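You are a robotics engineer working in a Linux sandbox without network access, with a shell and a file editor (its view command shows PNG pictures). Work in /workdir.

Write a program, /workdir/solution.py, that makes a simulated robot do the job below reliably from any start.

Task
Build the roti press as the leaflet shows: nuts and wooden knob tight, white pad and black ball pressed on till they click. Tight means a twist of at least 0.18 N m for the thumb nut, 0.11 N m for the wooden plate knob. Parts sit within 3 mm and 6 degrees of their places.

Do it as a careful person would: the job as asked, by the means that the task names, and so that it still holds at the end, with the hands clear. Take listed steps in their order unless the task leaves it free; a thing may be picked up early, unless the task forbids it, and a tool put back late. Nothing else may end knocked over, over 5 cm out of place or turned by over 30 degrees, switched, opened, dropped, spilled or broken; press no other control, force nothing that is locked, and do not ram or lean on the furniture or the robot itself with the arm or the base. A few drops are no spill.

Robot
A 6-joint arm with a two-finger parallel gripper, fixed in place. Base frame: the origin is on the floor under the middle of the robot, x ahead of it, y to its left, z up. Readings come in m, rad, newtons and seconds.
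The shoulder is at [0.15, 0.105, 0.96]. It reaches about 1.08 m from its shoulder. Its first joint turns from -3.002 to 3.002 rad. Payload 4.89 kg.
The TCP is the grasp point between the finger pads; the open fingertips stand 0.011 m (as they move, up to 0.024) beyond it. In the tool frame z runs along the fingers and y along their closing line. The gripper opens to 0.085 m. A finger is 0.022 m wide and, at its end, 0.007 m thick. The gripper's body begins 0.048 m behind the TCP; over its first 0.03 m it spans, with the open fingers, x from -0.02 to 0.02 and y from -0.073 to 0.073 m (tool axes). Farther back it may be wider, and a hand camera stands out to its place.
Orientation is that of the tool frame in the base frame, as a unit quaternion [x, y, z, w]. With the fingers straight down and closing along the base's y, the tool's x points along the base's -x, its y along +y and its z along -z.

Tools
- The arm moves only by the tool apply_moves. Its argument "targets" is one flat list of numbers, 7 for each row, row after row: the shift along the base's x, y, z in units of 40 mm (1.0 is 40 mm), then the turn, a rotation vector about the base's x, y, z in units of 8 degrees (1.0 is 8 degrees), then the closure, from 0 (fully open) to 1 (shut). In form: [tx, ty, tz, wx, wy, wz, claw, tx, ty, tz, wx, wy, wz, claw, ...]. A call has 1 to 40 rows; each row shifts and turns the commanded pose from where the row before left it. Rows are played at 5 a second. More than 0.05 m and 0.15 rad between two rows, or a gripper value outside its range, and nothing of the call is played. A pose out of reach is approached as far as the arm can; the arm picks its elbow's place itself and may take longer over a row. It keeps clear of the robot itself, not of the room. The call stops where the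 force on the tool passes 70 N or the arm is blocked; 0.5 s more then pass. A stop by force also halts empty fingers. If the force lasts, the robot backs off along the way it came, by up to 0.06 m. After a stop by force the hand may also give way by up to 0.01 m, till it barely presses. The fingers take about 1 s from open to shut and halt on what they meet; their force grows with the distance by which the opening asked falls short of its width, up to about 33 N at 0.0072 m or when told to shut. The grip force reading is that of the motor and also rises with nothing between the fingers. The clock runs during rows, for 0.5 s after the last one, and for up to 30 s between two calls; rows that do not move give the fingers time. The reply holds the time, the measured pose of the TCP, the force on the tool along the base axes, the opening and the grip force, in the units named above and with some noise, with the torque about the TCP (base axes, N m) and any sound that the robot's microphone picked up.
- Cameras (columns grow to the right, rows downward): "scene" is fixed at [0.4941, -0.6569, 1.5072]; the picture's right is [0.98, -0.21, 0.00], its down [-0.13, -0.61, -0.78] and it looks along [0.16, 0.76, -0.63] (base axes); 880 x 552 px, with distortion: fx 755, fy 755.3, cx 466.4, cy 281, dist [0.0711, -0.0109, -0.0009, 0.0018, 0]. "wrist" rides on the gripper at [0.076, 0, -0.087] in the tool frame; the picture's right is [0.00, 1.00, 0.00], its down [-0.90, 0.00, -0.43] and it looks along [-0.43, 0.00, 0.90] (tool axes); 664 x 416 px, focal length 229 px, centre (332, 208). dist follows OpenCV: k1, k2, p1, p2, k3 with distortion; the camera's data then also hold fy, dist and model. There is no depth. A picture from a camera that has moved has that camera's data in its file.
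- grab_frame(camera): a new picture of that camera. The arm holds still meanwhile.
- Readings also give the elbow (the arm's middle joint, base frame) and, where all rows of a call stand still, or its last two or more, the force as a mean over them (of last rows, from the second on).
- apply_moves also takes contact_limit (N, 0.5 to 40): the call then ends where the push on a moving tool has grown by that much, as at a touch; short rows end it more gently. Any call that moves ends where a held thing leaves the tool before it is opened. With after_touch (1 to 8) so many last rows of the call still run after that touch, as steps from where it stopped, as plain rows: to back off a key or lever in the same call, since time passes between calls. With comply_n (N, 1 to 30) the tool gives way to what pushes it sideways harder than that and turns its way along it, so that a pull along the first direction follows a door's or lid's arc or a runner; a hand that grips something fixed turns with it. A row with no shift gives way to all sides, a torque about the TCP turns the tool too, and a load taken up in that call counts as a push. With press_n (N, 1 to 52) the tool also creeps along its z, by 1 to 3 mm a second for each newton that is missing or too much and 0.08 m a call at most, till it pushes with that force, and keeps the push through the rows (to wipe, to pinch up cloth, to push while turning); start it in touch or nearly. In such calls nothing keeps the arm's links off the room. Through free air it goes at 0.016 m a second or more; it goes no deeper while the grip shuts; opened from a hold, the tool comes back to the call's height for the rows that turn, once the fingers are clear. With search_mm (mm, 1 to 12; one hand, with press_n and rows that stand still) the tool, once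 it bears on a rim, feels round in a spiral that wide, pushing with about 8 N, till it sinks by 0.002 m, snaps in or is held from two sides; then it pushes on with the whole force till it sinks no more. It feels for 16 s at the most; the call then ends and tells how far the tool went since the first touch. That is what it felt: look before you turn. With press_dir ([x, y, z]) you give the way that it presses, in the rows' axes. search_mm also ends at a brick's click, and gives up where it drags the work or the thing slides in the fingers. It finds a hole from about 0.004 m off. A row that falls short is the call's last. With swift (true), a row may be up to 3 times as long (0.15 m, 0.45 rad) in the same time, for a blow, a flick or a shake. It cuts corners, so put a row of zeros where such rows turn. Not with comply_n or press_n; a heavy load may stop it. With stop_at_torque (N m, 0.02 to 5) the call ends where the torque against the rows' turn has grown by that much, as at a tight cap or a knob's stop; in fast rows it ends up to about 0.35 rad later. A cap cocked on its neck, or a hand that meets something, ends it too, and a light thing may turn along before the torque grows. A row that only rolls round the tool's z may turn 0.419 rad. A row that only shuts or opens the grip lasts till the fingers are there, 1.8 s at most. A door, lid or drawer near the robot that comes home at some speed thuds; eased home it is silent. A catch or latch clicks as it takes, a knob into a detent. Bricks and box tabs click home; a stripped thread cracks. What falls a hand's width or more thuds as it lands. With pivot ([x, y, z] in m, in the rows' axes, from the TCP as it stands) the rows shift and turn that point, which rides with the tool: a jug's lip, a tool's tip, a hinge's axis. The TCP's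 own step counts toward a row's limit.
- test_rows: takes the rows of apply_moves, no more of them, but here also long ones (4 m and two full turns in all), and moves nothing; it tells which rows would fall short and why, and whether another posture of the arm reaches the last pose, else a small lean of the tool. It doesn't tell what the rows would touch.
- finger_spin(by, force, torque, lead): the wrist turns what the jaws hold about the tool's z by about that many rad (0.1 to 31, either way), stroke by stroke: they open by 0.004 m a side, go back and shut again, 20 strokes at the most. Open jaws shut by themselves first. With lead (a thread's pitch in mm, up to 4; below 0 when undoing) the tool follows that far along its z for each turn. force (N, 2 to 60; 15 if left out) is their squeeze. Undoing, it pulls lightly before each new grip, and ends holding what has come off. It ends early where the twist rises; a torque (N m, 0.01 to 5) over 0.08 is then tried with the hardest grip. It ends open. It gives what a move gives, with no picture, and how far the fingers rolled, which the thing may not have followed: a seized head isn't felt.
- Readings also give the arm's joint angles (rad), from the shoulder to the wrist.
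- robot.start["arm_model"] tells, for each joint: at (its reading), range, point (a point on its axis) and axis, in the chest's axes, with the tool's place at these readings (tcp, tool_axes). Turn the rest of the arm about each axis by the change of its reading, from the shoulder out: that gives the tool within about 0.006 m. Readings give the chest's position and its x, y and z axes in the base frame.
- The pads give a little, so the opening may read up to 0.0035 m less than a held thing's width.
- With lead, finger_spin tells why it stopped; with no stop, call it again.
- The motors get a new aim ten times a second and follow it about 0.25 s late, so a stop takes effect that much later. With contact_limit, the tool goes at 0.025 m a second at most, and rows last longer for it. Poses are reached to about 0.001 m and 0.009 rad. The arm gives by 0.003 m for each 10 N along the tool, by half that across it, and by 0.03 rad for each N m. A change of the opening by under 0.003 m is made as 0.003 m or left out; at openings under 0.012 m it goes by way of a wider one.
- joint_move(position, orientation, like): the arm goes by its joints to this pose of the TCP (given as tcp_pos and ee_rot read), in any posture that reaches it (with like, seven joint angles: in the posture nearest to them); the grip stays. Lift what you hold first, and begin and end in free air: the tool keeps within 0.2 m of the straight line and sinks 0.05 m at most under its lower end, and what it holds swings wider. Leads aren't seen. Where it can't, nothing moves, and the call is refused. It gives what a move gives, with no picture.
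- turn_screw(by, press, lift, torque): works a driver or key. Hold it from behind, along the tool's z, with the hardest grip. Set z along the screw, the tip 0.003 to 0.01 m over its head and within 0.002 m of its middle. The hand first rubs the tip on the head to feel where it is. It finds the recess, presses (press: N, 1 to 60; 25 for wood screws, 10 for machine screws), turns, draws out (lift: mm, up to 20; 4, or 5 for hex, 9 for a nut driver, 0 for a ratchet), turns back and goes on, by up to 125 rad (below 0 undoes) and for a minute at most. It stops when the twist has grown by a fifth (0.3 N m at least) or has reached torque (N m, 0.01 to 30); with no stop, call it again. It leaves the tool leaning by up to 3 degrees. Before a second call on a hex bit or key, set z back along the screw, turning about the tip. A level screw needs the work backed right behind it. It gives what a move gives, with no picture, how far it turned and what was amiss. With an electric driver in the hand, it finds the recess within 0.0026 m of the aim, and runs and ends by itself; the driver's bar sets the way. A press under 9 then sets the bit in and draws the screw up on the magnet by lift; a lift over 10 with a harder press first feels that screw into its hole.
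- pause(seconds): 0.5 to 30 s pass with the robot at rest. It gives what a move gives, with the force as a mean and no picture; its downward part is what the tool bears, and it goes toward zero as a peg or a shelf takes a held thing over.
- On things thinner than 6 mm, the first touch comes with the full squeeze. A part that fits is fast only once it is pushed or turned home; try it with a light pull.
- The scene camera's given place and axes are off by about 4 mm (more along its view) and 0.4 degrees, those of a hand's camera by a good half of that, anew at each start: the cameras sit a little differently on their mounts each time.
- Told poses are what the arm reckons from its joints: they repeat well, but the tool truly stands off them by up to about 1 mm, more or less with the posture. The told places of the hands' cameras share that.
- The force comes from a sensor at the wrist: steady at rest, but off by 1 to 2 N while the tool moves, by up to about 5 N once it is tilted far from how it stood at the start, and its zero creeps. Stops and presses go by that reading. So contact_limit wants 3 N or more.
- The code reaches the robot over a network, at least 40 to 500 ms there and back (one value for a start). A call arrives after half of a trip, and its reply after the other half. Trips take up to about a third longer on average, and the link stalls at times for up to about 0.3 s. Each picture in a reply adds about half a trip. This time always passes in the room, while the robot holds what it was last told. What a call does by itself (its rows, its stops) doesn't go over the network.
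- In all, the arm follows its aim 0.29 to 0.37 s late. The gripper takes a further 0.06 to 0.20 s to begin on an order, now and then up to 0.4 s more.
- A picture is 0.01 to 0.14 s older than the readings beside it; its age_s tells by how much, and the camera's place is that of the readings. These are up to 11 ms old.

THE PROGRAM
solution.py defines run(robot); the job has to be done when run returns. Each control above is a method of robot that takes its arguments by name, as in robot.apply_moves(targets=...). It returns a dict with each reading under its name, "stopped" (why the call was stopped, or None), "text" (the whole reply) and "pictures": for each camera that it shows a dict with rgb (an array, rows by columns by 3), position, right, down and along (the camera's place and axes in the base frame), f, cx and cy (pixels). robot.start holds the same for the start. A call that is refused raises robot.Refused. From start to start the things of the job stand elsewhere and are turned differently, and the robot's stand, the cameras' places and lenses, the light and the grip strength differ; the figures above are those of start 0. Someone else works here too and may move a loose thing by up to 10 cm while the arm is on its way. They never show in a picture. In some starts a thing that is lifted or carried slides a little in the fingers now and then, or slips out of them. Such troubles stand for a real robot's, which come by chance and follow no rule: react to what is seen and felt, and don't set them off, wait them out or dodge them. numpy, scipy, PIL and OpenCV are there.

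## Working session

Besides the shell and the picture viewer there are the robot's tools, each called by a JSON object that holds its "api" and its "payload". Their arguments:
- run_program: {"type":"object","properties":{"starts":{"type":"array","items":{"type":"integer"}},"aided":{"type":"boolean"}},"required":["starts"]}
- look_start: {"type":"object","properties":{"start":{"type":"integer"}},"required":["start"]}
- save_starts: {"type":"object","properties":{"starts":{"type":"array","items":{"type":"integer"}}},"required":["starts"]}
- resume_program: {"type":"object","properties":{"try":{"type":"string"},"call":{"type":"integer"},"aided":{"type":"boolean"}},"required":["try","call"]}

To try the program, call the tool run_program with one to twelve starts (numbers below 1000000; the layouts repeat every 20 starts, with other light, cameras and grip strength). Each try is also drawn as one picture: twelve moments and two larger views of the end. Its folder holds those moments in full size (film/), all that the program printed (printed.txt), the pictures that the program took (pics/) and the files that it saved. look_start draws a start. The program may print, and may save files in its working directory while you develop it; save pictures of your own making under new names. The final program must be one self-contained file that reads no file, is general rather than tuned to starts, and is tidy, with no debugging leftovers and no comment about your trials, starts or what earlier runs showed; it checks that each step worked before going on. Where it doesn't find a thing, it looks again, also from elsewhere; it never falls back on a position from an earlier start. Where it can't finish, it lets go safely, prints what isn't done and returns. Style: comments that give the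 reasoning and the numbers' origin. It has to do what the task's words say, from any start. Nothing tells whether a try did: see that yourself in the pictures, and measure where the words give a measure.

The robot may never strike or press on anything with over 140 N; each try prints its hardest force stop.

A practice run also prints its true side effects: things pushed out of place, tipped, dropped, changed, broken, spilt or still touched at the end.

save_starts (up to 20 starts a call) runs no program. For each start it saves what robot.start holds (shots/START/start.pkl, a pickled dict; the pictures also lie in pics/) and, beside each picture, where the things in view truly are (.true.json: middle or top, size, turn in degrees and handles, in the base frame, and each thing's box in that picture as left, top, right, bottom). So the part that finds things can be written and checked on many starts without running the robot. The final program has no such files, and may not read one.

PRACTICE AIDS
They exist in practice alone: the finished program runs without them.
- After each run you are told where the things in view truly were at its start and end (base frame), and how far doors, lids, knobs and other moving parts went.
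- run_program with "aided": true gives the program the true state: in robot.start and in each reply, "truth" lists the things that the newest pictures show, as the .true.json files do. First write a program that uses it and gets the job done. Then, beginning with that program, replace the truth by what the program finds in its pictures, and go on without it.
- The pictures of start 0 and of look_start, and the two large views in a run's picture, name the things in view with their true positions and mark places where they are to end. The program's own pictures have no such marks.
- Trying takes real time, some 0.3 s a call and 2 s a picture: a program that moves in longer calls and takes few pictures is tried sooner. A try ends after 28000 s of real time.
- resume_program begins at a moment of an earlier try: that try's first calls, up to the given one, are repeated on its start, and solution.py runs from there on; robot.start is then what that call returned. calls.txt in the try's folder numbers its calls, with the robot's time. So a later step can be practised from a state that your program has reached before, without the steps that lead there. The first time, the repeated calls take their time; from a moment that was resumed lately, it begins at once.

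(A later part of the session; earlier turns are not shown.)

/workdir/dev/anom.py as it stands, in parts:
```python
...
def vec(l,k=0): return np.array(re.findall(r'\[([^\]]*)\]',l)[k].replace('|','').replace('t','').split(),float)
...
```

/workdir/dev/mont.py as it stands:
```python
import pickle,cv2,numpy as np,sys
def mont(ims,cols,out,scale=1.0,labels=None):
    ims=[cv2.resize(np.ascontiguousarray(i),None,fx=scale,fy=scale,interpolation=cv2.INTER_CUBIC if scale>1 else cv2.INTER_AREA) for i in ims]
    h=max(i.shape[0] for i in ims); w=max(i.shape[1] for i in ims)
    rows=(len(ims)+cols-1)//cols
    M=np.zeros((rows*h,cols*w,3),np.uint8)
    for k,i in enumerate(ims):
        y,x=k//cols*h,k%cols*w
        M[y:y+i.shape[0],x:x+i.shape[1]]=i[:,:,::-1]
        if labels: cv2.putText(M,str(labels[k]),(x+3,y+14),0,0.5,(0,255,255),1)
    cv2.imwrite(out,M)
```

```bash
cd /workdir && cat src/30_view.py src/40_bench.py
```

```text
# ---------------------------------------------------------------- pictures

class View:
    """One picture with its camera.  'mount' corrects the told place of the camera."""

    def __init__(self, picture, mount=None, opening=None):
        axes = np.array([picture[k] for k in ("right", "down", "along")], float).T
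        self.told = pose(picture["position"], Rotation.from_matrix(axes).as_rotvec())
        self.set_mount(np.eye(4) if mount is None else mount)
        self.focal = np.array([picture["f"], picture.get("fy", picture["f"])], float)
        # The told centre counts from the picture's corner, array indices from the first pixel's middle.
        self.centre = np.array([picture["cx"], picture["cy"]], float) - 0.5
        self.dist = np.array(picture.get("dist", np.zeros(5)), float)
        self.rgb = np.asarray(picture["rgb"])
        smooth = cv2.GaussianBlur(self.rgb.astype(np.float32), (0, 0), 0.6)
        self.light = np.rint(smooth.mean(-1)).astype(np.uint8)
        self.slope = [np.rint(cv2.Scharr(smooth, -1, dx, 1 - dx)).astype(np.int16) for dx in (1, 0)]   # 32 times
        self.stroke_maps = {}
        self.clear = np.zeros(self.rgb.shape[:2], bool)
        self.clear[3:-3, 3:-3] = True
        if opening is not None:
            self.tool = self.told @ inverse(CAMERA_ON_TOOL)
            self.clear &= ~self.outline(fingers_in_view(round(opening / MM)), self.tool, grow=2)

    def set_mount(self, mount):
        self.pose = self.told @ mount
        self.eye = self.pose[:3, 3]

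    def project(self, points, camera=None):
        camera = self.pose if camera is None else camera
        local = (np.asarray(points, float) - camera[:3, 3]) @ camera[:3, :3]
        depth = np.maximum(local[..., 2], 5 * MM)
        x, y = local[..., 0] / depth, local[..., 1] / depth
        if self.dist.any():
            k1, k2, p1, p2, k3 = self.dist
            r2 = np.minimum(x * x + y * y, 3.0)   # the lens formula folds back far outside the picture
            scale = 1 + r2 * (k1 + r2 * (k2 + r2 * k3))
            x, y = (x * scale + 2 * p1 * x * y + p2 * (r2 + 2 * x * x),
                    y * scale + 2 * p2 * x * y + p1 * (r2 + 2 * y * y))
        return np.stack([x, y], -1) * self.focal + self.centre

    def on_level(self, pixels, height):
        """Where the rays through these pixels meet a level plane."""
        xy = (np.asarray(pixels, float).reshape(-1, 1, 2) - self.centre) / self.focal
        xy = cv2.undistortPoints(xy, np.eye(3), self.dist).reshape(-1, 2)
        rays = np.c_[xy, np.ones(len(xy))] @ self.pose[:3, :3].T
        return self.eye + rays * ((height - self.eye[2]) / np.minimum(rays[:, 2], -0.02))[:, None]

    def pixel_size(self, point):
        return np.linalg.norm(point - self.eye) / self.focal[0]

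    def pick(self, image, pixels):
        """The image's values at the nearest pixels; off the picture, those of its border."""
        at = np.rint(pixels).astype(int)
        return image[at[..., 1].clip(0, image.shape[0] - 1), at[..., 0].clip(0, image.shape[1] - 1)]

    def outline(self, shape, T, grow=0):
        """The pixels that a shape covers."""
        mask = np.zeros(self.rgb.shape[:2], np.uint8)
        for corners in shape.corners:
            points = apply(T, corners)
            depth = (points - self.eye) @ self.pose[:3, 2] - 0.01
            # What lies behind the camera is cut off, 0.01 m before the lens.
            front, back = np.nonzero(np.outer(depth > 0, depth <= 0))
            cuts = points[front] + (points[back] - points[front]) * (depth[front] / (depth[front] - depth[back]))[:, None]
            points = np.vstack([points[depth > 0], cuts])
            if len(points):
                cv2.fillConvexPoly(mask, cv2.convexHull((self.project(points) * 8).astype(np.int32)), 1, shift=3)
        if grow:
            mask = cv2.dilate(mask, np.ones((2 * grow + 1, 2 * grow + 1), np.uint8))
        return mask > 0

    def edges(self, shape, T, others=(), masked=True):
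        """A shape's edge points in sight: in its own axes, as pixels, and the way across each edge."""
        own, along = shape.edges(apply(inverse(T), self.eye))
        points = apply(T, own)
        pixels = self.project(points)
        keep = self.pick(self.clear, pixels) if masked else np.ones(len(own), bool)
        for other, place in others:
            back = inverse(place)
            keep &= ~other.hides(apply(back, self.eye), apply(back, points))
        step = self.project(apply(T, own + 0.1 * MM * along)) - pixels
        return own[keep], pixels[keep], unit(step[keep, ::-1] * [1, -1])

    @cached_property
    def tints(self):
        """Logarithms of brightness, red over green and blue over green: a colour cast only adds to them."""
        red, green, blue = np.log(cv2.GaussianBlur(self.rgb.astype(np.float32), (0, 0), 0.9) + 8).transpose(2, 0, 1)
        return np.dstack([(red + green + blue) / 3, red - green, blue - green]).astype(np.float16)

    def strokes(self, slack):
        """Eight maps, one for each way across: is there such an edge within 'slack' pixels (0..255)?"""
        if slack not in self.stroke_maps:
            right, down = (slope.astype(np.float32) / 32 for slope in self.slope)
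            change = [np.linalg.norm(right * np.cos(a) + down * np.sin(a), axis=-1) / (self.light + np.float32(20))
                      for a in np.arange(8, dtype=np.float32) * np.pi / 8]
            maps = (np.clip((change[k] - change[k - 4] - 0.015) / 0.06, 0, 1) * self.clear for k in range(8))
            block = np.ones((2 * slack + 1, 2 * slack + 1), np.uint8)
            self.stroke_maps[slack] = np.array([cv2.GaussianBlur(cv2.dilate((m * 255).astype(np.uint8), block),
                                                                 (0, 0), 0.8 * slack) for m in maps])
        return self.stroke_maps[slack]

    def rating(self, points):
        """How well points can be seen here: near and from above is best; 0 where they are out of sight."""
        towards = self.eye - points
        return self.pick(self.clear, self.project(points)) * towards[..., 2] / np.sum(towards ** 2, -1)

    def contrast(self, pixels, across):
        """How much the colour changes per pixel across an edge there, and the brightness."""
        right, down, light = (cv2.remap(image, pixels.astype(np.float32), None, cv2.INTER_CUBIC,
                                        borderMode=cv2.BORDER_REPLICATE) for image in self.slope + [self.light])
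        return np.linalg.norm(right * across[..., :1] + down * across[..., 1:], axis=-1) / 32, light.astype(float)

    def match(self, pixels, across, reach):
        """For each edge point: how far across it the picture's edge lies (px), and a weight 0..1."""
        steps = np.arange(-reach - 0.5, reach + 0.6, 0.5)
        change, light = self.contrast(pixels[:, None] + steps[:, None] * across[:, None], across[:, None])
        before, here, after = change[:, :-2], change[:, 1:-1], change[:, 2:]
        peaks = np.where((here > before) & (here >= after), here, 0)
        best = (peaks * np.exp(-0.5 * (steps[1:-1] / reach) ** 2)).argmax(1)
        before, here, after, peak = (a[np.arange(len(best)), best] for a in (before, here, after, peaks))
        offset = steps[best + 1] + 0.25 * (after - before) / np.maximum(2 * here - before - after, 1e-6)
        # Grain and wood pattern stay under about 3 % a pixel; the parts' edges reach 10 % and more.
        share = peak / (light[np.arange(len(best)), best + 1] + 20)
        return np.where(peak > 0, offset, 0), np.clip((share - 0.025) / 0.08, 0, 1)


def adjust(scene, spreads, reaches=(3, 2, 1.5, 1.5), masked=True):
    """Finds the numbers x for which the shapes' edges fall on those in the pictures.

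    scene(x) lists (view, camera pose, shape, pose, hiding things); 'spreads' are the sizes that
    the numbers are expected to have.  Returns x and the share of the edges that were found.
    """
    spreads = np.asarray(spreads, float)
    x, support = np.zeros(len(spreads)), 0.0
    for reach in reaches:
        matches = []
        for view, camera, shape, T, others in scene(x):
            view.pose, view.eye = camera, camera[:3, 3]
            own, pixels, across = view.edges(shape, T, others, masked)
            offset, weight = view.match(pixels, across, reach) if len(own) else np.zeros((2, 0))
            matches.append((own, pixels + offset[:, None] * across, across, weight))
        weight = np.concatenate([m[3] for m in matches] + [[]])
        if len(weight) < 8:
            return x, 0.0

        def misses(x):
            return np.concatenate([np.sum((view.project(apply(T, own), camera) - seen) * across, 1)
                                   for (view, camera, _, T, _), (own, seen, across, _) in zip(scene(x), matches)])

        miss = misses(x)
        slopes = np.array([(misses(x + d) - miss) / 1e-3 for d in np.diag(spreads) * 1e-3]).T
        step = np.zeros(len(x))
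        for _ in range(4):
            # Neighbouring points err alike, so each counts as if it were good to 1 px only.
            trust = weight / (1 + ((miss + slopes @ step) / (0.3 * reach)) ** 2)
            step = -np.linalg.solve(slopes.T @ (slopes * trust[:, None]) + np.eye(len(x)),
                                    slopes.T @ (trust * miss) + x / spreads)
        x = x + step * spreads
        support = np.mean(np.minimum(2 * weight, 1) * (np.abs(miss + slopes @ step) < 0.9))
    return x, support


def refine(views, shape, T, spreads, others=(), reaches=(4, 3, 2, 1.5, 1.5)):
    """A better pose for a shape, and its support.  The spreads are mm along and degrees about its own axes."""
    spreads = np.array(spreads) * [MM, MM, MM, DEG, DEG, DEG]
    free = np.eye(6)[spreads > 0]

    def moved(x):
        return T @ pose(x @ free[:, :3], x @ free[:, 3:])

    x, support = adjust(lambda x: [(v, v.pose, shape, moved(x), others) for v in views], free @ spreads, reaches)
    return moved(x), support


def scan(views, shape, poses, half, step, slack=1):
    """Slides each of the poses over a level square; returns the one with most edges in the pictures."""
    shifts = grid(half, step).reshape(-1, 3)
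    best_score, best = 0.0, poses[0]
    for T in poses:
        hits, count = np.zeros(len(shifts)), 20   # a few points alone prove nothing
        for view in views:
            own, _, across = view.edges(shape, T)
            some = slice(None, None, len(own) // 60 + 1)
            ways = np.rint(np.arctan2(across[some, 1], across[some, 0]) / (np.pi / 8)).astype(int) % 8
            maps = view.strokes(slack)
            at = np.rint(view.project(apply(T, own[some])[:, None] + shifts)).astype(int)
            hits += maps[ways[:, None], at[..., 1].clip(0, maps.shape[1] - 1),
                         at[..., 0].clip(0, maps.shape[2] - 1)].sum(0) / 255
            count += len(ways)
        if hits.max() / count > best_score:
            best_score, best = hits.max() / count, shifted(T, shifts[hits.argmax()])
    return best_score, best


def best_views(views, point, count=3):
    rated = sorted(((view.rating(point), k) for k, view in enumerate(views)), reverse=True)
    return [views[k] for rating, k in rated[:count] if rating > 0]


def yaws(at, period, step):
    """Upright poses at a point, through one period; a round thing needs only one."""
    return [flat(at, yaw) for yaw in np.arange(0, period + 1e-9, step)]


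# ---------------------------------------------------------------- what stands on the table

class Thing:
    def __init__(self, shape, T, kind=None):
        self.shape, self.T, self.kind = shape, T, kind
        self.regrasped = self.stuck = False

    @property
    def middle(self):
        return apply(self.T, self.shape.middle)

    def covers(self, points, margin):
        """Which points lie in the thing or within a margin of it."""
        own = apply(inverse(self.T), points)
        near = np.all(np.abs(own - self.shape.middle) < self.shape.size / 2 + margin, -1)
        near[near] = self.shape.distance(own[near]) < margin
        return near


def gap_between(shape, T, other, place, enough=0.03):
    """The gap between two shapes, below 0 where they overlap; 'enough' if it is at least that."""
    gaps = [enough]
    for a, b, into in ((shape, other, inverse(place) @ T), (other, shape, inverse(T) @ place)):
        points = apply(into, np.vstack([a.points, a.corners[0].mean(0)]))
        points = points[np.all(np.abs(points - b.middle) < b.size / 2 + enough, 1)]
        if len(points):
            gaps.append(b.distance(points).min())
    return min(gaps)


class Bench:
    """The table and the things on it, as found in pictures."""

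    CELL = 4 * MM

    def __init__(self):
        self.level = None     # height of the table top
        self.white = None     # tint of the base's disc
        self.area = None      # the table top's outline
        self.base = None
        self.leaflets, self.trays, self.loose, self.fitted = [], [], [], []

    def things(self):
        return [self.base] + self.leaflets + self.trays + self.loose + self.fitted

    def floor(self, point):
        """The height of the tray's floor or of the table under a point."""
        for tray in self.trays:
            if np.all(np.abs(apply(inverse(tray.T), point))[:2] < tray.shape.size[:2] / 2):
                return self.level + TRAY_FLOOR * MM
        return self.level

    def inside(self, point):
        """How far a point is from the table's edge; below 0 beyond it."""
        return cv2.pointPolygonTest(self.area, (float(point[0]), float(point[1])), True)

    def move_base(self, T):
        for part in self.fitted:
            part.T = T @ inverse(self.base.T) @ part.T
        self.base.T = T

    def gap(self, shape, T, things):
        """The least gap between a shape and some things, up to 0.03 m."""
        points = apply(T, shape.points[::4])
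        near = [thing for thing in things if np.linalg.norm(points - thing.middle, axis=1).min()
                < np.linalg.norm(thing.shape.size) / 2 + 0.04]
        return min([gap_between(shape, T, thing.shape, thing.T) for thing in near], default=0.03)

    # ---- colours

    def shows(self, tint, tints):
        return np.sum(((tints - self.white - tint[0]) / tint[1]) ** 2, -1) < 1

    def tints_from_above(self, views, points):
        """The tints at points, each from the view that sees it best."""
        tints, best = np.full(points.shape, -9.0), np.zeros(points.shape[:-1])
        for view in views:
            rating = view.rating(points)
            better, best = rating > best, np.maximum(rating, best)
            tints[better] = view.pick(view.tints, view.project(points[better]))
        return tints

    def filled(self, views, kind, T):
        """The share of a part's outline that has its colour."""
        inner = [view.tints[view.outline(kind.shape, T) & view.clear] for view in views]
        return np.mean(np.r_[self.shows(kind.tint, np.vstack(inner)), False])

    # ---- the big things

    @staticmethod
    def discs(views, tiles, count):
        """The likeliest places of a 150 mm disc, such as both plates have; the tiles are 0.12 m wide."""
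        found, places = [], []
        for at in tiles:
            seeing = best_views(views, at)
            score, T = scan(seeing, DISC_SHAPE, [flat(at)], 0.06, 6 * MM, 3)
            if score > 0.3:
                # Print has edges everywhere; a plate has few within its rim.
                within = seeing[0].project(apply(T, circle(50, 0, 60) * MM))
                found.append((score - seeing[0].pick(seeing[0].strokes(3).max(0), within).mean() / 400, T[:3, 3]))
        for _, at in sorted(found, key=lambda f: -f[0]):
            places += [at] * all(apart(at, place) > 0.02 for place in places)
        return places[:count]

    def find_base(self, views, around, levels, half):
        """The pose of the base, or None."""
        tiles = [[*(around + shift)[:2], level + 0.043] for level in levels
                 for shift in grid(half, 0.12).reshape(-1, 3)]
        found = []
        for at in self.discs(views, np.array(tiles), 5):
            seeing = best_views(views, at)
            _, T = scan(seeing, BASE_SHAPE, yaws(at - 0.043 * UP, 2 * np.pi, 3 * DEG), 12 * MM, 4 * MM, 2)
            # The board looks the same both ways round; only the studs' heights differ.
            found += [self.fit_mount(seeing, turned(T, turn * UP)) for turn in (0, np.pi)]
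        for view in views:
            view.set_mount(np.eye(4))
        _, T, support = max(found, key=lambda f: f[2], default=(None, None, 0))
        return T if support > 0.7 else None

    @staticmethod
    def fit_mount(views, T):
        """Fits the camera's mount and the base's pose together: (mount, pose, support)."""
        def scene(x):
            return [(view, view.told @ pose(x[:3], x[3:6]), BASE_SHAPE, T @ flat(x[6:9], x[9]), ()) for view in views]

        x, support = adjust(scene, [2.5 * MM] * 3 + [0.25 * DEG] * 3 + [4 * MM] * 3 + [2 * DEG],
                            (8, 6, 4, 3, 2, 2, 1.5, 1.5))
        return pose(x[:3], x[3:6]), T @ flat(x[6:9], x[9]), support

    def calibrate(self, views, T):
        """Takes the table's height and the white from the base; returns the camera's mount and its support."""
        mount, T, support = self.fit_mount(views, T)
        for view in views:
            view.set_mount(mount)
        self.base, self.level = Thing(BASE_SHAPE, T), T[2, 3]
        self.white = np.median(self.tints_from_above(views, apply(T, circle(50, DISC_TOP, 60) * MM)), 0)
        return mount, support

    def find_table(self, views):
        """The table is what has the commonest colour round the base; its outline is convex."""
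        points = self.base.T[:3, 3] + grid(1.0, 0.01)
        tints = self.tints_from_above(views, points)
        ring = tints[np.abs(apart(points, self.base.T[:3, 3]) - 0.19) < 0.02]
        alike = np.sum(((ring[:, None] - ring) / (0.4, 0.045, 0.06)) ** 2, -1) < 1
        colour = np.median(ring[alike[alike.sum(1).argmax()]], 0)
        mask = np.sum(((tints - colour) / (0.6, 0.05, 0.08)) ** 2, -1) < 1
        mask = cv2.morphologyEx(mask.astype(np.uint8), cv2.MORPH_OPEN, np.ones((3, 3), np.uint8))
        _, labels, sizes, _ = cv2.connectedComponentsWithStats(mask)
        patches = (mask > 0) & (sizes[labels, cv2.CC_STAT_AREA] > 40)   # specks on walls and floor are smaller
        own = np.vstack([points[patches], apply(self.base.T, BASE_SHAPE.corners[0])])
        self.area = cv2.convexHull(own[:, :2].astype(np.float32))

    def find_leaflet(self, views):
        """It stands behind the base and faces the robot, more or less.

        Print has edges everywhere, so the search goes by the step from the dark table to the white paper.
        """
        away = np.arctan2(self.base.T[1, 3], self.base.T[0, 3])
        spots = (self.base.T[:3, 3] + 0.25 * heading(away) + grid(0.26, 0.012)).reshape(-1, 3)
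        border = ([(0, y, 1, 0) for y in np.linspace(-0.195, 0.195, 14)]
                  + [(up, side * 0.21, 0, -side) for up in np.linspace(0.015, 0.2, 8) for side in (1, -1)])
        on_sheet = np.array([(0.5, 0, 0.866), (0, 1, 0)])   # up its slope and along its foot
        pairs = np.array([(np.array(border)[:, :2] + inwards * np.array(border)[:, 2:]) @ on_sheet for inwards in (0.01, -0.01)])
        found = []
        for yaw in away + np.arange(-60, 61, 4) * DEG:
            points, score = apply(flat(0, yaw), pairs)[:, :, None] + spots, 0
            for view in views:
                pixels = view.project(points)
                inner, outer = view.pick(view.tints[..., 0], pixels).astype(float)
                score = score + np.sum(np.clip(inner - outer, -0.5, 0.5) * view.pick(view.clear, pixels).all(0), 0)
            found.append((score.max(), flat(spots[score.argmax()], yaw)))
        found.sort(key=lambda f: -f[0])
        T, support = max((refine(views, LEAFLET_SHAPE, T, (9, 9, 0, 0, 0, 3), reaches=(9, 6, 4, 3, 2))
                          for _, T in found[:3]), key=lambda f: f[1])
        self.leaflets = [Thing(LEAFLET_SHAPE, T)] if support > 0.25 else []
        return support

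    def mask_leaflet(self, view):
        """The leaflet shows the same parts as lie on the table; it is blanked out."""
        for leaflet in self.leaflets:
            view.clear &= ~view.outline(leaflet.shape, leaflet.T)
        return view

    def find_trays(self, views):
        """One lies under the small parts, one under the plate and the lever."""
        self.trays = []
        for long in (False, True):
            parts = [part.middle for part in self.loose if (part.kind in (PLATE, LEVER)) == long]
            if parts:
                at = np.r_[np.median(parts, 0)[:2], self.level]
                seeing = best_views(views, at, 4)
                _, T = scan(seeing, TRAY_SHAPE, yaws(at, np.pi, 3 * DEG), 0.12, 6 * MM, 3)
                _, T = scan(seeing, TRAY_SHAPE, [turned(T, t * DEG * UP) for t in range(-3, 4)], 0.01, 1.5 * MM)
                T, support = refine(seeing, TRAY_SHAPE, T, (2, 2, 0, 0, 0, 1), reaches=(2, 1.5, 1.5))
                if support > 0.3:
                    self.trays.append(Thing(TRAY_SHAPE, T))
                    self.trays[-1].score = support

    # ---- the parts

    def judge(self, views, kind, T, spreads=(3, 3, 3, 0, 0, 6), reaches=(3, 2, 1.5)):
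        """A part's refined pose, and how well edges and colour bear it out (0..1)."""
        spreads = np.array(spreads) * [1, 1, 1, 1, 1, kind.period > 0]
        T, support = refine(views, kind.shape, T, spreads, reaches=reaches)
        return T, support * min(1, self.filled(views, kind, T) / 0.6) if views else 0.0

    def candidates(self, views, kind, points, tints):
        """Places where there may be an upright part of this kind, as (score, pose)."""
        height = self.level + TRAY_FLOOR * MM / 2
        coloured = self.shows(kind.tint, tints).astype(np.float32)
        every = {PLATE: 30, LEVER: 18}.get(kind, 7)   # cells to a tile: 120, 72 or 28 mm
        shares = cv2.blur(coloured, (every, every))[::every, ::every]
        tiles = points[::every, ::every][shares > (0.08 if kind is LEVER else 0.12)] * [1, 1, 0] + height * UP
        if kind is PLATE:
            discs = self.discs(views, tiles + PLATE_H * MM * UP, 3)
            return [scan(best_views(views, at), kind.shape, yaws(at - PLATE_H * MM * UP, kind.period, 3 * DEG),
                         6 * MM, 3 * MM) for at in discs]
        if kind is LEVER:
            found, red = [], points[coloured > 0]
            for at in tiles:
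                # The red bar gives the direction but for a half turn.
                along = np.linalg.eigh(np.cov(red[apart(red, at) < 0.07, :2].T))[1][:, 1]
                turns = np.arctan2(along[1], along[0]) + np.r_[-8:9:2, 172:189:2] * DEG
                found.append(scan(best_views(views, at), kind.shape, [flat(at, t) for t in turns], 0.04, 4 * MM, 2))
            return found
        return [scan(best_views(views, at), kind.shape, yaws(at, kind.period, 10 * DEG), 0.016, 2 * MM) for at in tiles]

    def find_parts(self, views, wanted, around, half):
        """Adds to the loose parts up to wanted[kind] more, from a square about a point."""
        points = grid(half, self.CELL) + [*around[:2], self.level + 0.015]
        tints = self.tints_from_above(views, points)
        outline = np.zeros(points.shape[:2], np.uint8)
        cv2.fillConvexPoly(outline, np.rint((self.area - points[0, 0, :2]) / self.CELL).astype(np.int32), 1)
        tints[outline == 0] = -9
        for thing in [self.base] + self.leaflets + self.loose:
            tints[thing.covers(points, 4 * MM)] = -9
        found = []
        for kind in (kind for kind in KINDS if wanted.get(kind)):
            rough = sorted(self.candidates(views, kind, points, tints), key=lambda f: -f[0])
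            tried = []
            for score, T in rough:
                if score > 0.2 and len(tried) < 2 * wanted[kind] + 4 and all(apart(T[:3, 3], t) > 8 * MM for t in tried):
                    tried.append(T[:3, 3])
                    found.append((*self.judge(best_views(views, T[:3, 3]), kind, T), kind))
        wanted = dict(wanted)
        for T, score, kind in sorted(found, key=lambda f: -f[1]):
            free = all(gap_between(kind.shape, T, t.shape, t.T) > -3 * MM
                       for t in [self.base] + self.leaflets + self.loose)
            if score > 0.35 and wanted[kind] and free and abs(T[2, 3] - self.level - 3 * MM) < 9 * MM:
                wanted[kind] -= 1
                self.loose.append(Thing(kind.shape, T, kind))
                self.loose[-1].score = score
        return found
```

```bash
cd /workdir && cat src/50_arm.py src/55_plan.py; cat dev/anom.py; cat dev/build.py; cat dev/doc.txt
```

```text
# ---------------------------------------------------------------- the arm

def pointing(at, facing, lean=0.0):
    """A tool pose with the fingers down, the camera looking along 'facing', the tips leant that way."""
    return pose(at, Rotation.from_euler("ZY", (facing, np.pi - lean)).as_rotvec())


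def facing_of(tool):
    return np.arctan2(-tool[0, 1], tool[1, 1])


class Arm:
    """Moves, grips and pictures, all in the frame of the hand camera's told places."""

    SHOULDER = np.array([0.06, 0.0, 0.96])     # from the arm's model: on the first joint's axis
    UPPER, FORE = 0.425, 0.392                 # the two long links
    SIDE, WRIST, HAND = 0.1333, 0.0997, 0.242  # offset of the wrist beside the arm, its link, wrist to TCP
    THICK = 0.05                               # radius of forearm and wrist
    ROLL = 173 * DEG                           # the last joint ends at 175 degrees

    def __init__(self, robot):
        self.robot = robot
        self.claw = 0.0
        self.mount = np.eye(4)
        self.offset = np.zeros(3)
        self.clicks = 0
        self.note(robot.start)

    def note(self, reply):
        self.reply = reply
        self.told = pose(reply["tcp_pos"], Rotation.from_quat(reply["ee_rot"]).as_rotvec())
        self.opening, self.lift = reply["gripper_width"], reply["contact_force"][2]
        self.clicks += any(line.startswith("heard") and ("snap" in line or "click" in line)
                           for line in reply.get("text", "").splitlines())
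        return reply

    @property
    def tool(self):
        return shifted(self.told, self.offset)

    @property
    def span(self):
        """The widest that the fingers will stand in the next move."""
        return max(self.opening, 0.085 * (1 - self.claw))

    # ---- where it can go

    def outward(self, point):
        return np.arctan2(point[1] - self.SHOULDER[1], point[0] - self.SHOULDER[0])

    def posture(self, tool):
        """For a tool pose: the first joint, the last joint, and the wrist's bends from the hand back."""
        centre = tool[:3, 3] - self.HAND * tool[:3, 2]
        swing = self.outward(centre) - np.arcsin(min(1, self.SIDE / apart(centre, self.SHOULDER)))
        left = heading(swing + np.pi / 2)
        link = unit(np.cross(left, tool[:3, 2]))
        roll = np.arctan2(np.cross(link, tool[:3, 0]) @ tool[:3, 2], link @ tool[:3, 0])
        return swing, roll, [centre, centre + self.WRIST * link, centre + self.WRIST * link - self.SIDE * left]

    def stretch(self, tool):
        """By how much a pose is too far away; the last 4 mm are left out, as the elbow locks there."""
        return np.linalg.norm(self.posture(tool)[2][-1] - self.SHOULDER) - (self.UPPER + self.FORE - 4 * MM)

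    def reaches(self, tool):
        return abs(self.posture(tool)[1]) < self.ROLL and -0.66 < self.stretch(tool) < 0

    def within_reach(self, tool):
        """The pose, drawn towards the robot as far as need be."""
        for _ in range(5):
            if self.stretch(tool) > 0:
                tool = shifted(tool, -(self.stretch(tool) + MM) * heading(self.outward(tool[:3, 3])))
        return tool

    def spine(self, tool):
        """Points along the middle of wrist and forearm."""
        centre, bend, wrist = self.posture(tool)[2]
        span = np.linalg.norm(wrist - self.SHOULDER)
        along = unit(wrist - self.SHOULDER)
        foot = (self.UPPER ** 2 - self.FORE ** 2 + span ** 2) / (2 * span)
        elbow = self.SHOULDER + foot * along + np.sqrt(max(self.UPPER ** 2 - foot ** 2, 0)) * unit(UP - along[2] * along)
        chain = [centre + 0.08 * tool[:3, 2], centre, bend, wrist, elbow]
        return np.vstack([np.linspace(a, b, count) for a, b, count in zip(chain, chain[1:], (3, 4, 5, 12))])

    def path(self, here, there, step):
        """Poses, one for each row, that turn the way round that the last joint allows."""
        (swing0, roll0, _), (swing1, roll1, _) = self.posture(here), self.posture(there)
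        spin = (roll1 - swing1) - (roll0 - swing0)
        rest = turn_between(here @ flat(0, spin), there)
        shift = (there - here)[:3, 3]
        count = int(max(np.linalg.norm(shift) / step, (abs(spin) + np.linalg.norm(rest)) / 0.145)) + 1
        return [shifted(turned(here @ flat(0, share * spin), share * rest), share * shift)
                for share in np.arange(1, count + 1) / count]

    # ---- what it does

    def row(self, shift=(0, 0, 0), turn=(0, 0, 0)):
        return np.r_[np.array(shift) / 0.04, np.array(turn) / (8 * DEG), self.claw]

    def still(self, count):
        return [self.row()] * count

    def play(self, rows, **options):
        """Plays rows, 40 to a call; returns why they were stopped, or None."""
        for first in range(0, len(rows), 40):
            targets = [float(v) for row in rows[first:first + 40] for v in row]
            if self.note(self.robot.apply_moves(targets=targets, **options))["stopped"]:
                return self.reply["stopped"]
        return None

    def move(self, *stations, step=0.04, rest=3, **options):
        """The arm follows 0.35 s late: a still row keeps each corner, three let it come to rest."""
        rows, here = [], self.tool
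        for there in stations:
            rows += self.still(1 if rows else 0)
            for T in self.path(here, there, step):
                rows.append(self.row((T - here)[:3, 3], turn_between(here, T)))
                here = T
        return self.play(rows + self.still(rest), **options)

    def settle(self, target, tries=3):
        """The joints stick within about 0.7 mm of their aim, so the aim is nudged by what is missing."""
        tips = (0, 0, 0.03)
        for _ in range(tries):
            if np.linalg.norm((apply(target, tips) - apply(self.tool, tips)) * (1, 1, 0.5)) > 0.55 * MM:
                self.move(target, rest=1)

    def aim_fingers(self, opening):
        self.claw = float(np.clip(1 - opening / 0.085, 0, 1))

    def grip(self, opening, rest=0):
        self.aim_fingers(opening)
        self.play(self.still(1 + rest))

    def roll(self, angle):
        """Rows that turn the hand about its own axis; such rows may be 0.419 rad long."""
        count = int(abs(angle) / 0.41) + 1
        return [self.row(turn=self.told[:3, 2] * angle / count)] * count

    def look(self):
        view = View(self.robot.grab_frame(camera="wrist")["pictures"]["wrist"], self.mount, self.opening)
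        self.offset = (view.tool - self.told)[:3, 3]
        return view


# ---------------------------------------------------------------- choosing grasps, spots and ways

class Seat:
    """Where a part belongs (mm), on the base or on the part of kind 'on', and how far it slides to get there."""

    def __init__(self, kind, at, slide, on=None, torque=None, clicks=False):
        self.kind, self.at, self.slide, self.on = kind, np.array(at) * MM, slide * MM, on
        self.torque, self.clicks = torque, clicks


def leaflet_steps():
    """The leaflet's steps 2 to 11.  The torques are 1.4 times what counts as tight."""
    def pair(kind, x, z, slide, **more):
        return [Seat(kind, (x, y, z), slide, **more) for y in (BLOCK_Y, -BLOCK_Y)]

    def bearing(end, block, height, axle):
        top = BOARD_TOP + height
        return (pair(block, end * AXLE_X, BOARD_TOP, height + CAP_H + STICKS_OUT) + [axle]
                + pair(CAP, end * AXLE_X, top, CAP_H + STICKS_OUT)
                + pair(NUT, end * (AXLE_X + HOLE_X), top + CAP_H, STICKS_OUT, torque=0.25))

    return (bearing(-1, LOW, LOW_H, Seat(PLATE, (0, 0, DISC_TOP - 0.5), 8))
            + [Seat(KNOB, (0, KNOB_Y, PLATE_H), STICKS_OUT, on=PLATE, torque=0.16),
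               Seat(PAD, (0, 0, PLATE_H), STICKS_OUT, on=PLATE, clicks=True)]
            + bearing(1, TALL, TALL_H, Seat(LEVER, (0, 0, DISC_TOP + PLATE_H + PAD_H), 8))
            + [Seat(BALL, (BALL_X, 0, LEVER_H), STICKS_OUT, on=LEVER, clicks=True)])


class Grasp:
    """'hold' is the held part's pose in the tool's axes; 'above' takes the fingertips clear of its top.

    The closing fingers turn the part by 'skew'.
    """

    CLEAR = 0.012

    def __init__(self, hold, skew, width, opening, depth, cost):
        self.hold, self.skew, self.width, self.opening, self.cost = hold, skew, width, opening, cost
        self.above = depth + self.CLEAR

    def tool(self, T):
        return T @ inverse(self.hold)

    def onto(self, T):
        """The tool pose for taking the part from a pose."""
        return self.tool(turned(T, self.skew * UP))


class Planner:
    TIGHT, ROOMY = 1.5 * MM, 6 * MM   # gaps beside the fingers: the least (things are known to 1 mm), and ample

    def __init__(self, arm, bench):
        self.arm, self.bench = arm, bench
        self.failed = []   # tool poses at which the fingers met something unforeseen

    def room(self, tool, opening, things, held=None):
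        """The least gap round hand, forearm and a held (shape, hold); the table is known well and counts 4 mm lower."""
        bodies = [(hand_shape(round(opening / MM)), tool)] + ([(held[0], tool @ held[1])] if held else [])
        spine = self.arm.spine(tool)
        gaps = [spine[:, 2].min() - Arm.THICK - self.bench.level]
        for shape, T in bodies:
            gaps += [apply(T, shape.points)[:, 2].min() - self.bench.level + 4 * MM, self.bench.gap(shape, T, things)]
        for thing in things:
            if gaps[0] < 0.14 or thing in self.bench.leaflets:   # all else is lower than that
                gaps.append(thing.shape.distance(apply(inverse(thing.T), spine)).min() - Arm.THICK)
        return min(gaps)

    def shaft(self, tool, above, opening, things):
        """The least room on the way straight down to a pose; -1 if the arm does not reach."""
        if not (self.arm.reaches(tool) and self.arm.reaches(raised(tool, above))):
            return -1.0
        gap = 1.0
        for height in np.linspace(0, above, 3):
            if gap > 0:
                gap = min(gap, self.room(raised(tool, height), opening, things))
        return gap

    def others(self, part):
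        return [thing for thing in self.bench.things() if thing is not part]

    # ---- grasps

    def grasps(self, kind, T, leans=(0,), skews=(0,), asides=(0,), lifts=(0,)):
        """Grasps of an upright part, cheapest first.

        The plain grasp costs least.  It may be varied: the hand leant and skewed (degrees), the fingers
        set aside along their width, and lifted for a shallower hold (mm).
        """
        found = []
        top = apply(T, kind.shape.points)[:, 2].max()
        turns = np.arange(0, 2 * np.pi - 0.01, np.pi if kind.period else 15 * DEG)
        for (rank, (at, axis, width, beyond)), turn, lean, skew, aside, lift in product(
                enumerate(kind.grips), turns, leans, skews if kind.period == np.pi else (0,), asides, lifts):
            facing = np.arctan2(T[1, axis], T[0, axis]) - np.pi / 2 + turn + skew * DEG
            tips = apply(T, at) + (lift * MM - beyond) * UP
            tool = pointing(tips, facing, lean * DEG) @ pose((aside * MM, 0, -finger_reach(width)))
            # A leaning finger's lower corner has to stay 2 mm off the floor, and 3.4 mm under the part's top.
            lowest = apply(tool, [(x, 0, finger_reach(width)) for x in (-0.01, 0.01)])[:, 2].min()
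            tried = any(apart(tool[:3, 3], old[:3, 3]) < 4 * MM and tool[2, 3] < old[2, 3] + 2 * MM
                        and np.linalg.norm(turn_between(tool, old)) < 0.4 for old in self.failed)
            if T[2, 3] + 2 * MM < lowest < top - 3.4 * MM and not tried and self.arm.reaches(tool):
                cost = (rank + abs(lean) / 10 + abs(skew) / 5 + abs(aside) / 6 + lift / 2
                        + (self.arm.posture(tool)[1] / np.pi) ** 2)
                hold, span = inverse(tool) @ turned(T, skew * DEG * UP), width + 0.022 * abs(skew) * DEG
                found += [Grasp(hold, skew * DEG, width, span + spare * MM, top - lowest, cost + more)
                          for spare, more in ((12, 0), (6, 2))]
        return sorted(found, key=lambda grasp: grasp.cost)

    def best(self, options, room_of):
        """The option for which cost and want of room add up least; each mm short of ample counts 1."""
        best, least = None, np.inf
        for option in options:
            if option.cost < least:
                room = room_of(option)
                if room > self.TIGHT and option.cost + max(0, self.ROOMY - room) / MM < least:
                    best, least = option, option.cost + max(0, self.ROOMY - room) / MM
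        return best

    def seat_pose(self, seat):
        carrier = next((part for part in self.bench.fitted if part.kind is seat.on), self.bench.base)
        return carrier, flat(apply(carrier.T, seat.at), yaw_of(carrier.T))

    def seating(self, seat, grasp):
        """How to turn the held part at its seat: (room, turn about the vertical)."""
        T, things = self.seat_pose(seat)[1], self.bench.things()
        found = []
        for turn in np.arange(0, 2 * np.pi - 0.01, seat.kind.period or 30 * DEG):
            tool = grasp.tool(turned(T, turn * UP))
            room = self.shaft(tool, seat.slide + 0.02, grasp.width + 8 * MM, things)
            roll = abs(self.arm.posture(tool)[1])
            found.append((min(room, self.ROOMY) - roll * MM / 2, room, turn))
        return max(found)[1:]

    def direct(self, part, T, seat):
        """An upright grasp of the part at pose T with which it can be seated as well."""
        def room_of(grasp):
            room = self.shaft(grasp.onto(T), grasp.above, grasp.opening, self.others(part))
            return min(room, self.seating(seat, grasp)[0]) if room > self.TIGHT and part.kind.period else room

        return self.best(self.grasps(part.kind, T, lifts=(0, 3, 6)), room_of)

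    def any_grasp(self, part, things=None):
        things = self.others(part) if things is None else things
        grasps = self.grasps(part.kind, part.T, range(-60, 61, 6), (0, 8, -8, 16, -16), (0, 6, -6), (0, 3, 7.3, 9.3))
        return self.best(grasps, lambda grasp: self.shaft(grasp.onto(part.T), grasp.above, grasp.opening, things))

    def in_the_way(self, part):
        """The loose parts but for which the part could be grasped."""
        grasp = self.any_grasp(part, [t for t in self.others(part) if t not in self.bench.loose])
        return [other for other in self.bench.loose if grasp and other is not part
                and self.shaft(grasp.onto(part.T), grasp.above, grasp.opening, [other]) <= self.TIGHT]

    def free_spot(self, part, grasp, seat=None, away_from=None):
        """A pose near by at which the part can be set down, and from which it can go to its seat."""
        bench, things = self.bench, self.others(part)
        radius = np.linalg.norm(part.shape.size[:2]) / 2
        spots = (bench.base.T[:3, 3] + grid(0.6, 0.025)).reshape(-1, 3)
        spots = spots[np.abs(apart(spots, Arm.SHOULDER) - 0.59) < 0.25]
        if away_from is not None:
            spots = spots[apart(spots, away_from) > 0.2]
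        for thing in things:
            spots = spots[~thing.covers(spots + 6 * MM * UP, part.shape.size[:2].min() / 2 + 0.015)]
        here = part.T[:3, 3]
        for spot in spots[np.argsort(apart(spots, here) + 0.3 * apart(spots, bench.base.T[:3, 3]))][:250]:
            if bench.inside(spot) < radius + 0.03:
                continue
            for turn in np.array([0, 45, -45, 90, -90, 135, -135, 180]) * DEG:
                yaw = yaw_of(part.T) + self.arm.outward(spot) - self.arm.outward(here) + turn
                T = flat((*spot[:2], bench.floor(spot)), yaw)
                if (bench.gap(part.shape, T, things) > 0.015
                        and self.shaft(grasp.tool(T), grasp.above, grasp.width + 0.012, things) > self.ROOMY
                        and (seat is None or self.direct(part, T, seat))):
                    return T
        return None

    # ---- ways

    def viewpoint(self, point, facing, height, opening, held):
        """A tool pose with the camera over a point, or as near over it as the arm gets."""
        outward = self.arm.outward(point)
        for rise in (0, 0.04, 0.1, 0.2):
            for way, lean in [(facing, 0), (facing + 0.3, 0), (facing - 0.3, 0)] + [(outward, a) for a in (0, 0.25, 0.5)]:
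                tool = pointing(point + (height + rise) * UP, way, lean) @ pose(-CAMERA_ON_TOOL[:3, 3])
                tool = self.arm.within_reach(tool)
                x, y, depth = apply(inverse(tool @ CAMERA_ON_TOOL), point)
                # The fingers hide the picture's lower half.
                if (abs(x) < 0.6 * depth and -0.7 * depth < y < -0.03 * depth and self.arm.reaches(tool)
                        and self.room(tool, opening, self.bench.things(), held) > 0.012):
                    return tool
        return None

    def route(self, goal, opening, held):
        """Stations to a goal: straight for a short hop, else up, across and down, round or over the leaflet."""
        arm, here, things = self.arm, self.arm.tool, self.bench.things()

        def lifted(tool, clear):
            tips = apply(tool, (0, 0, finger_reach(opening)))[2]
            lowest = min(tips, apply(tool @ held[1], held[0].points)[:, 2].min()) if held else tips
            return arm.within_reach(raised(tool, max(0, self.bench.level + clear - lowest)))

        def nearer(tool):
            far = apart(tool[:3, 3], Arm.SHOULDER)
            return shifted(tool, -np.clip(far - 0.4, 0, 0.15) * heading(arm.outward(tool[:3, 3])))

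        # Loose parts are up to 0.053 m high, the press 0.123 m, the leaflet 0.257 m.  Things may have
        # been moved since they were seen, so a long way keeps above the press wherever it leads.
        short = apart(here[:3, 3], goal[:3, 3]) < 0.1
        options = [[goal], [lifted(here, 0.065), lifted(goal, 0.065), goal]] if short else []
        for clear in (0.135, 0.29):
            up, over = lifted(here, clear), lifted(goal, clear)
            options += [[up, over, goal], [up, nearer(up), nearer(over), over, goal]]
        ends = [min(0.01, self.room(tool, opening, things, held) - 2 * MM) for tool in (here, goal)]
        best, most = None, -8 * MM
        for stations in options:
            needs = [min(ends)] if len(stations) == 1 else [ends[0]] + [0.01] * (len(stations) - 2) + [ends[1]]
            spare = min(min(self.room(tool, opening, things, held) - need, 3 * MM - arm.stretch(tool))
                        for a, b, need in zip([here] + stations, stations, needs) for tool in arm.path(a, b, 0.02))
            if spare > most:
                best, most = stations, spare
            if spare >= 0:
                break
        return best and [b for a, b in zip([here] + best, best) if not np.allclose(a, b, atol=1e-4) or b is goal]
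# prints only what is unusual in the traces
import sys,re,numpy as np
def vec(l,k=0): return np.array(re.findall(r'\[([^\]]*)\]',l)[k].replace('|','').replace('t','').split(),float)
for run in sys.argv[1:]:
    print(run); step=''; mins={}
    for l in open(run+'/trace.txt'):
        if l.startswith('#'):
            m=re.search(r'(heard.*|stopped: (?!contact|torque).*)',l)
            if m and 'snap' not in m.group(1) and 'touch' not in m.group(1) and 'rose to the torque' not in m.group(1): print('   ',step,l.split()[0],m.group(1)[:100])
            continue
        w=l.split(); l=l.strip()
        if not w: continue
        if w[0]=='===': step=' '.join(w[2:]); continue
        bad=w[0] in('TROUBLE','search','stock','Traceback','File','lost','topple') or 'again' in w or 'Error' in l
        try:
            if w[0] in('overhead','both'):
                q=float(re.search(r't[\d.]+\] ([\d.]+)',l).group(1)); bad=q<0.6
                if w[0]=='both': bad|=abs(float(w[w.index('floor')+1]))>1.8
            if w[:2]==['in','hand']: bad=(abs(vec(l)[2])>1.2 and 'lever' not in step) or float(w[-3])<0.5
            if w[0]=='carrier': bad=float(w[-1])<0.65 or (np.abs(vec(l)[:2]).max()>2.2)
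            if w[0]=='local': bad=float(w[-1])<0.55 or np.abs(vec(l)).max()>0.5
            if w[0]=='placed': bad=float(w[-1])<0.6 or np.abs(vec(l)).max()>2
            if w[0]=='rolled': bad=np.abs(vec(l)).max()>4
            if w[0]=='screwed': bad=float(w[1])>1 or np.abs(vec(l)).max()>1.5
            if w[0]=='pressed': bad=int(w[1])>24
            if w[0]=='touch': z=vec(l)[2]; bad=z>7.3 or z<-2.5 or (z>3 and not any(k in step for k in('nut','knob','ball')))
            if w[0]=='stock': bad=not l.endswith('[]')
        except Exception as e: bad=True
        if bad: print('   ',step,'|',l[:150])
import glob,re
text=open('/workdir/dev/doc.txt').read()+''.join(open(f).read() for f in sorted(glob.glob('/workdir/src/*.py')))
text=text.replace("def trace(*words):\n    pass\n\n\n","")
lines=[l for l in text.split('\n') if not l.strip().startswith('trace(') and not re.search(r'\.score = ',l)]
text='\n'.join(lines)
assert 'trace' not in text and '.score' not in text, [l for l in lines if 'trace' in l or '.score' in l]
compile(text,'solution.py','exec')
open('/workdir/dev/final.py','w').write(text)
print(len(lines),'lines; longest',max(map(len,lines)))
"""Builds the roti press in the order of its leaflet."""
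```

```bash
cd /workdir && python3 - <<'E'
exec(open('dev/ed.py').read())
s=open('dev/anom.py').read()
s=s.replace("if w[:2]==['in','hand']: bad=(abs(vec(l)[2])>1.2 and 'lever' not in step) or float(w[-3])<0.5","if w[:2]==['in','hand']: bad=(w[-1]=='True' and 'lever' not in step) or float(w[-3])<0.5")
s=s.replace("bad=float(w[1])>1 or np.abs(vec(l)).max()>1.5","bad=float(w[1])>1 or np.abs(vec(l)[:2]).max()>1.5")
s=s.replace("'lost','topple')","'lost','topple','UNDO')")
open('dev/anom.py','w').write(s)
E
cat dev/ed.py; cat dev/lib.py | head -80; free -m
```

```text
def edit(p,*pairs):
    p='/workdir/src/'+p; s=open(p).read()
    for a,b in pairs:
        assert s.count(a)==1,(a,s.count(a))
        s=s.replace(a,b)
    open(p,'w').write(s)
def between(p,a,b,new):
    p='/workdir/src/'+p; s=open(p).read(); assert s.count(a)==1,(a,s.count(a))
    i=s.index(a); j=s.index(b,i) if b else len(s)
    open(p,'w').write(s[:i]+new+s[j:])
import sys,os,glob,pickle,time,json
for f in sorted(glob.glob('/workdir/src/*.py')): exec(compile(open(f).read(),f,'exec'))
sys.path.insert(0,'/workdir/dev')
from mont import mont
np.set_printoptions(precision=2,suppress=True,linewidth=200)
def overlay(v,items,pad=12,scale=3,size=None,masked=False,box=None):
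    P=np.vstack([v.edges(S,T,masked=masked)[1] for S,T in items]+[np.zeros((0,2))])
    if box is None:
        lo=np.clip(P.min(0)-pad,0,np.array(v.rgb.shape[1::-1])-20).astype(int); hi=np.maximum(np.minimum(P.max(0)+pad,v.rgb.shape[1::-1]).astype(int),lo+20)
    else: lo,hi=np.array(box[:2]),np.array(box[2:])
    im=v.rgb[lo[1]:hi[1],lo[0]:hi[0]]; im=(255*(im/255)**0.7).astype(np.uint8)
    if size: scale=min(size[0]/im.shape[1],size[1]/im.shape[0])
    im=cv2.resize(im,None,fx=scale,fy=scale,interpolation=cv2.INTER_CUBIC)
    for p in P.clip(-5e3,5e3): cv2.circle(im,tuple(np.rint(((p-lo+.5)*scale-.5)*4).astype(int)),3,(0,255,0),-1,cv2.LINE_AA,2)
    return im
def fmt(T): return '[%.1f %.1f %.1f | %.1f t%.1f]'%(*(T[:3,3]*1e3),np.degrees(yaw_of(T)),np.degrees(tilt_of(T)))
class Spy:
    """logs every call to trace.txt and keeps the pictures' readings"""
    def __init__(s,robot):
        s.r=robot; s.start=robot.start; s.Refused=robot.Refused; s.f=open('trace.txt','w'); s.n=0; s.last=robot.start; s.truth=robot.start.get('truth'); s.meta={}
    def __getattr__(s,name):
        def call(**kw):
            t=time.time(); r=getattr(s.r,name)(**kw); s.n+=1
            if r.get('truth'): s.truth=r['truth']
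            k={a:(round(b,3) if isinstance(b,float) else b) for a,b in kw.items() if a!='targets'}
            if 'targets' in kw:
                a=np.array(kw['targets']).reshape(-1,7); k['d']='%d:%s/%s/c%.2f'%(len(a),a[:,:3].sum(0)*40,a[:,3:6].sum(0)*8,a[-1,6])
            if 'tcp_pos' in r:
                s.last=r
                ex=[l for l in r['text'].split('\n') if not l.startswith(('t:','tcp_pos','ee_rot','contact_force','wrist_torque','gripper_','joint angles','elbow','chest','joints allow','mean force'))]
                print('#%d'%s.n,name[:6],k,'t%.0f'%r['t'],np.array(r['tcp_pos'])*1e3,'F',np.array(r.get('mean force',r['contact_force'])),'M',np.array(r['wrist_torque']),'w%.1f/%.0f'%(r['gripper_width']*1e3,r['gripper_force']),*ex,file=s.f,flush=True)
            else:
                print('#%d'%s.n,name,k,file=s.f,flush=True)
                s.meta[s.n]=dict(opening=s.last['gripper_width'],tcp=s.last['tcp_pos'],q=s.last['ee_rot'],truth=r.get('truth'))
                json.dump(s.meta,open('meta.json','w'))
            return r
        return call
    def log(s,*a): print('   ',*a,file=s.f,flush=True)
def views_of(run,mount=None):
    """{spy number: View} for the wrist pictures of a run"""
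    meta=json.load(open(run+'/meta.json')); out={}
    files=sorted(f for f in glob.glob(run+'/pics/*_*.png') if not os.path.basename(f).startswith('000'))
    files.sort(key=lambda f:int(os.path.basename(f).split('_')[0]))
    class D(dict):
        def __getitem__(s,n):
            f=dict.__getitem__(s,n); c=json.load(open(f[:-4]+'.json')); c['rgb']=cv2.imread(f)[:,:,::-1].copy()
            return View(c,mount,meta[str(n)]['opening']) if 'wrist' in f else View(c)
    return D(zip(sorted(map(int,meta)),files[-len(meta):]))
def offline_survey(run,parts=True):
    """redoes the survey's perception from a run's pictures"""
    V=views_of(run); tr=open(run+'/trace.txt').read().split('stock')[0]
    ns=[int(l.split()[0][1:]) for l in tr.split('\n') if 'grab_frame' in l]
    vs=[V[n] for n in ns]; fan,close,outer=vs[:4],vs[4:8],vs[8:]
    b=Bench(); base=[float(x) for x in tr.split(' base [')[1].split(' t0')[0].replace('|','').split()]
    M,q=b.calibrate(close+fan,flat(np.array(base[:3])*MM,base[3]*DEG))
    for v in outer: v.set_mount(M)
    b.find_leaflet(fan); views=[b.mask_leaflet(v) for v in fan+outer]; b.find_table(views)
    if parts: b.find_parts(views,{k:k.count for k in KINDS},b.base.T[:3,3],0.8); b.find_trays(views)
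    return b,views,M
               total        used        free      shared  buff/cache   available
Mem:            3984         333        3422          13         452        3650
Swap:              0           0           0
```

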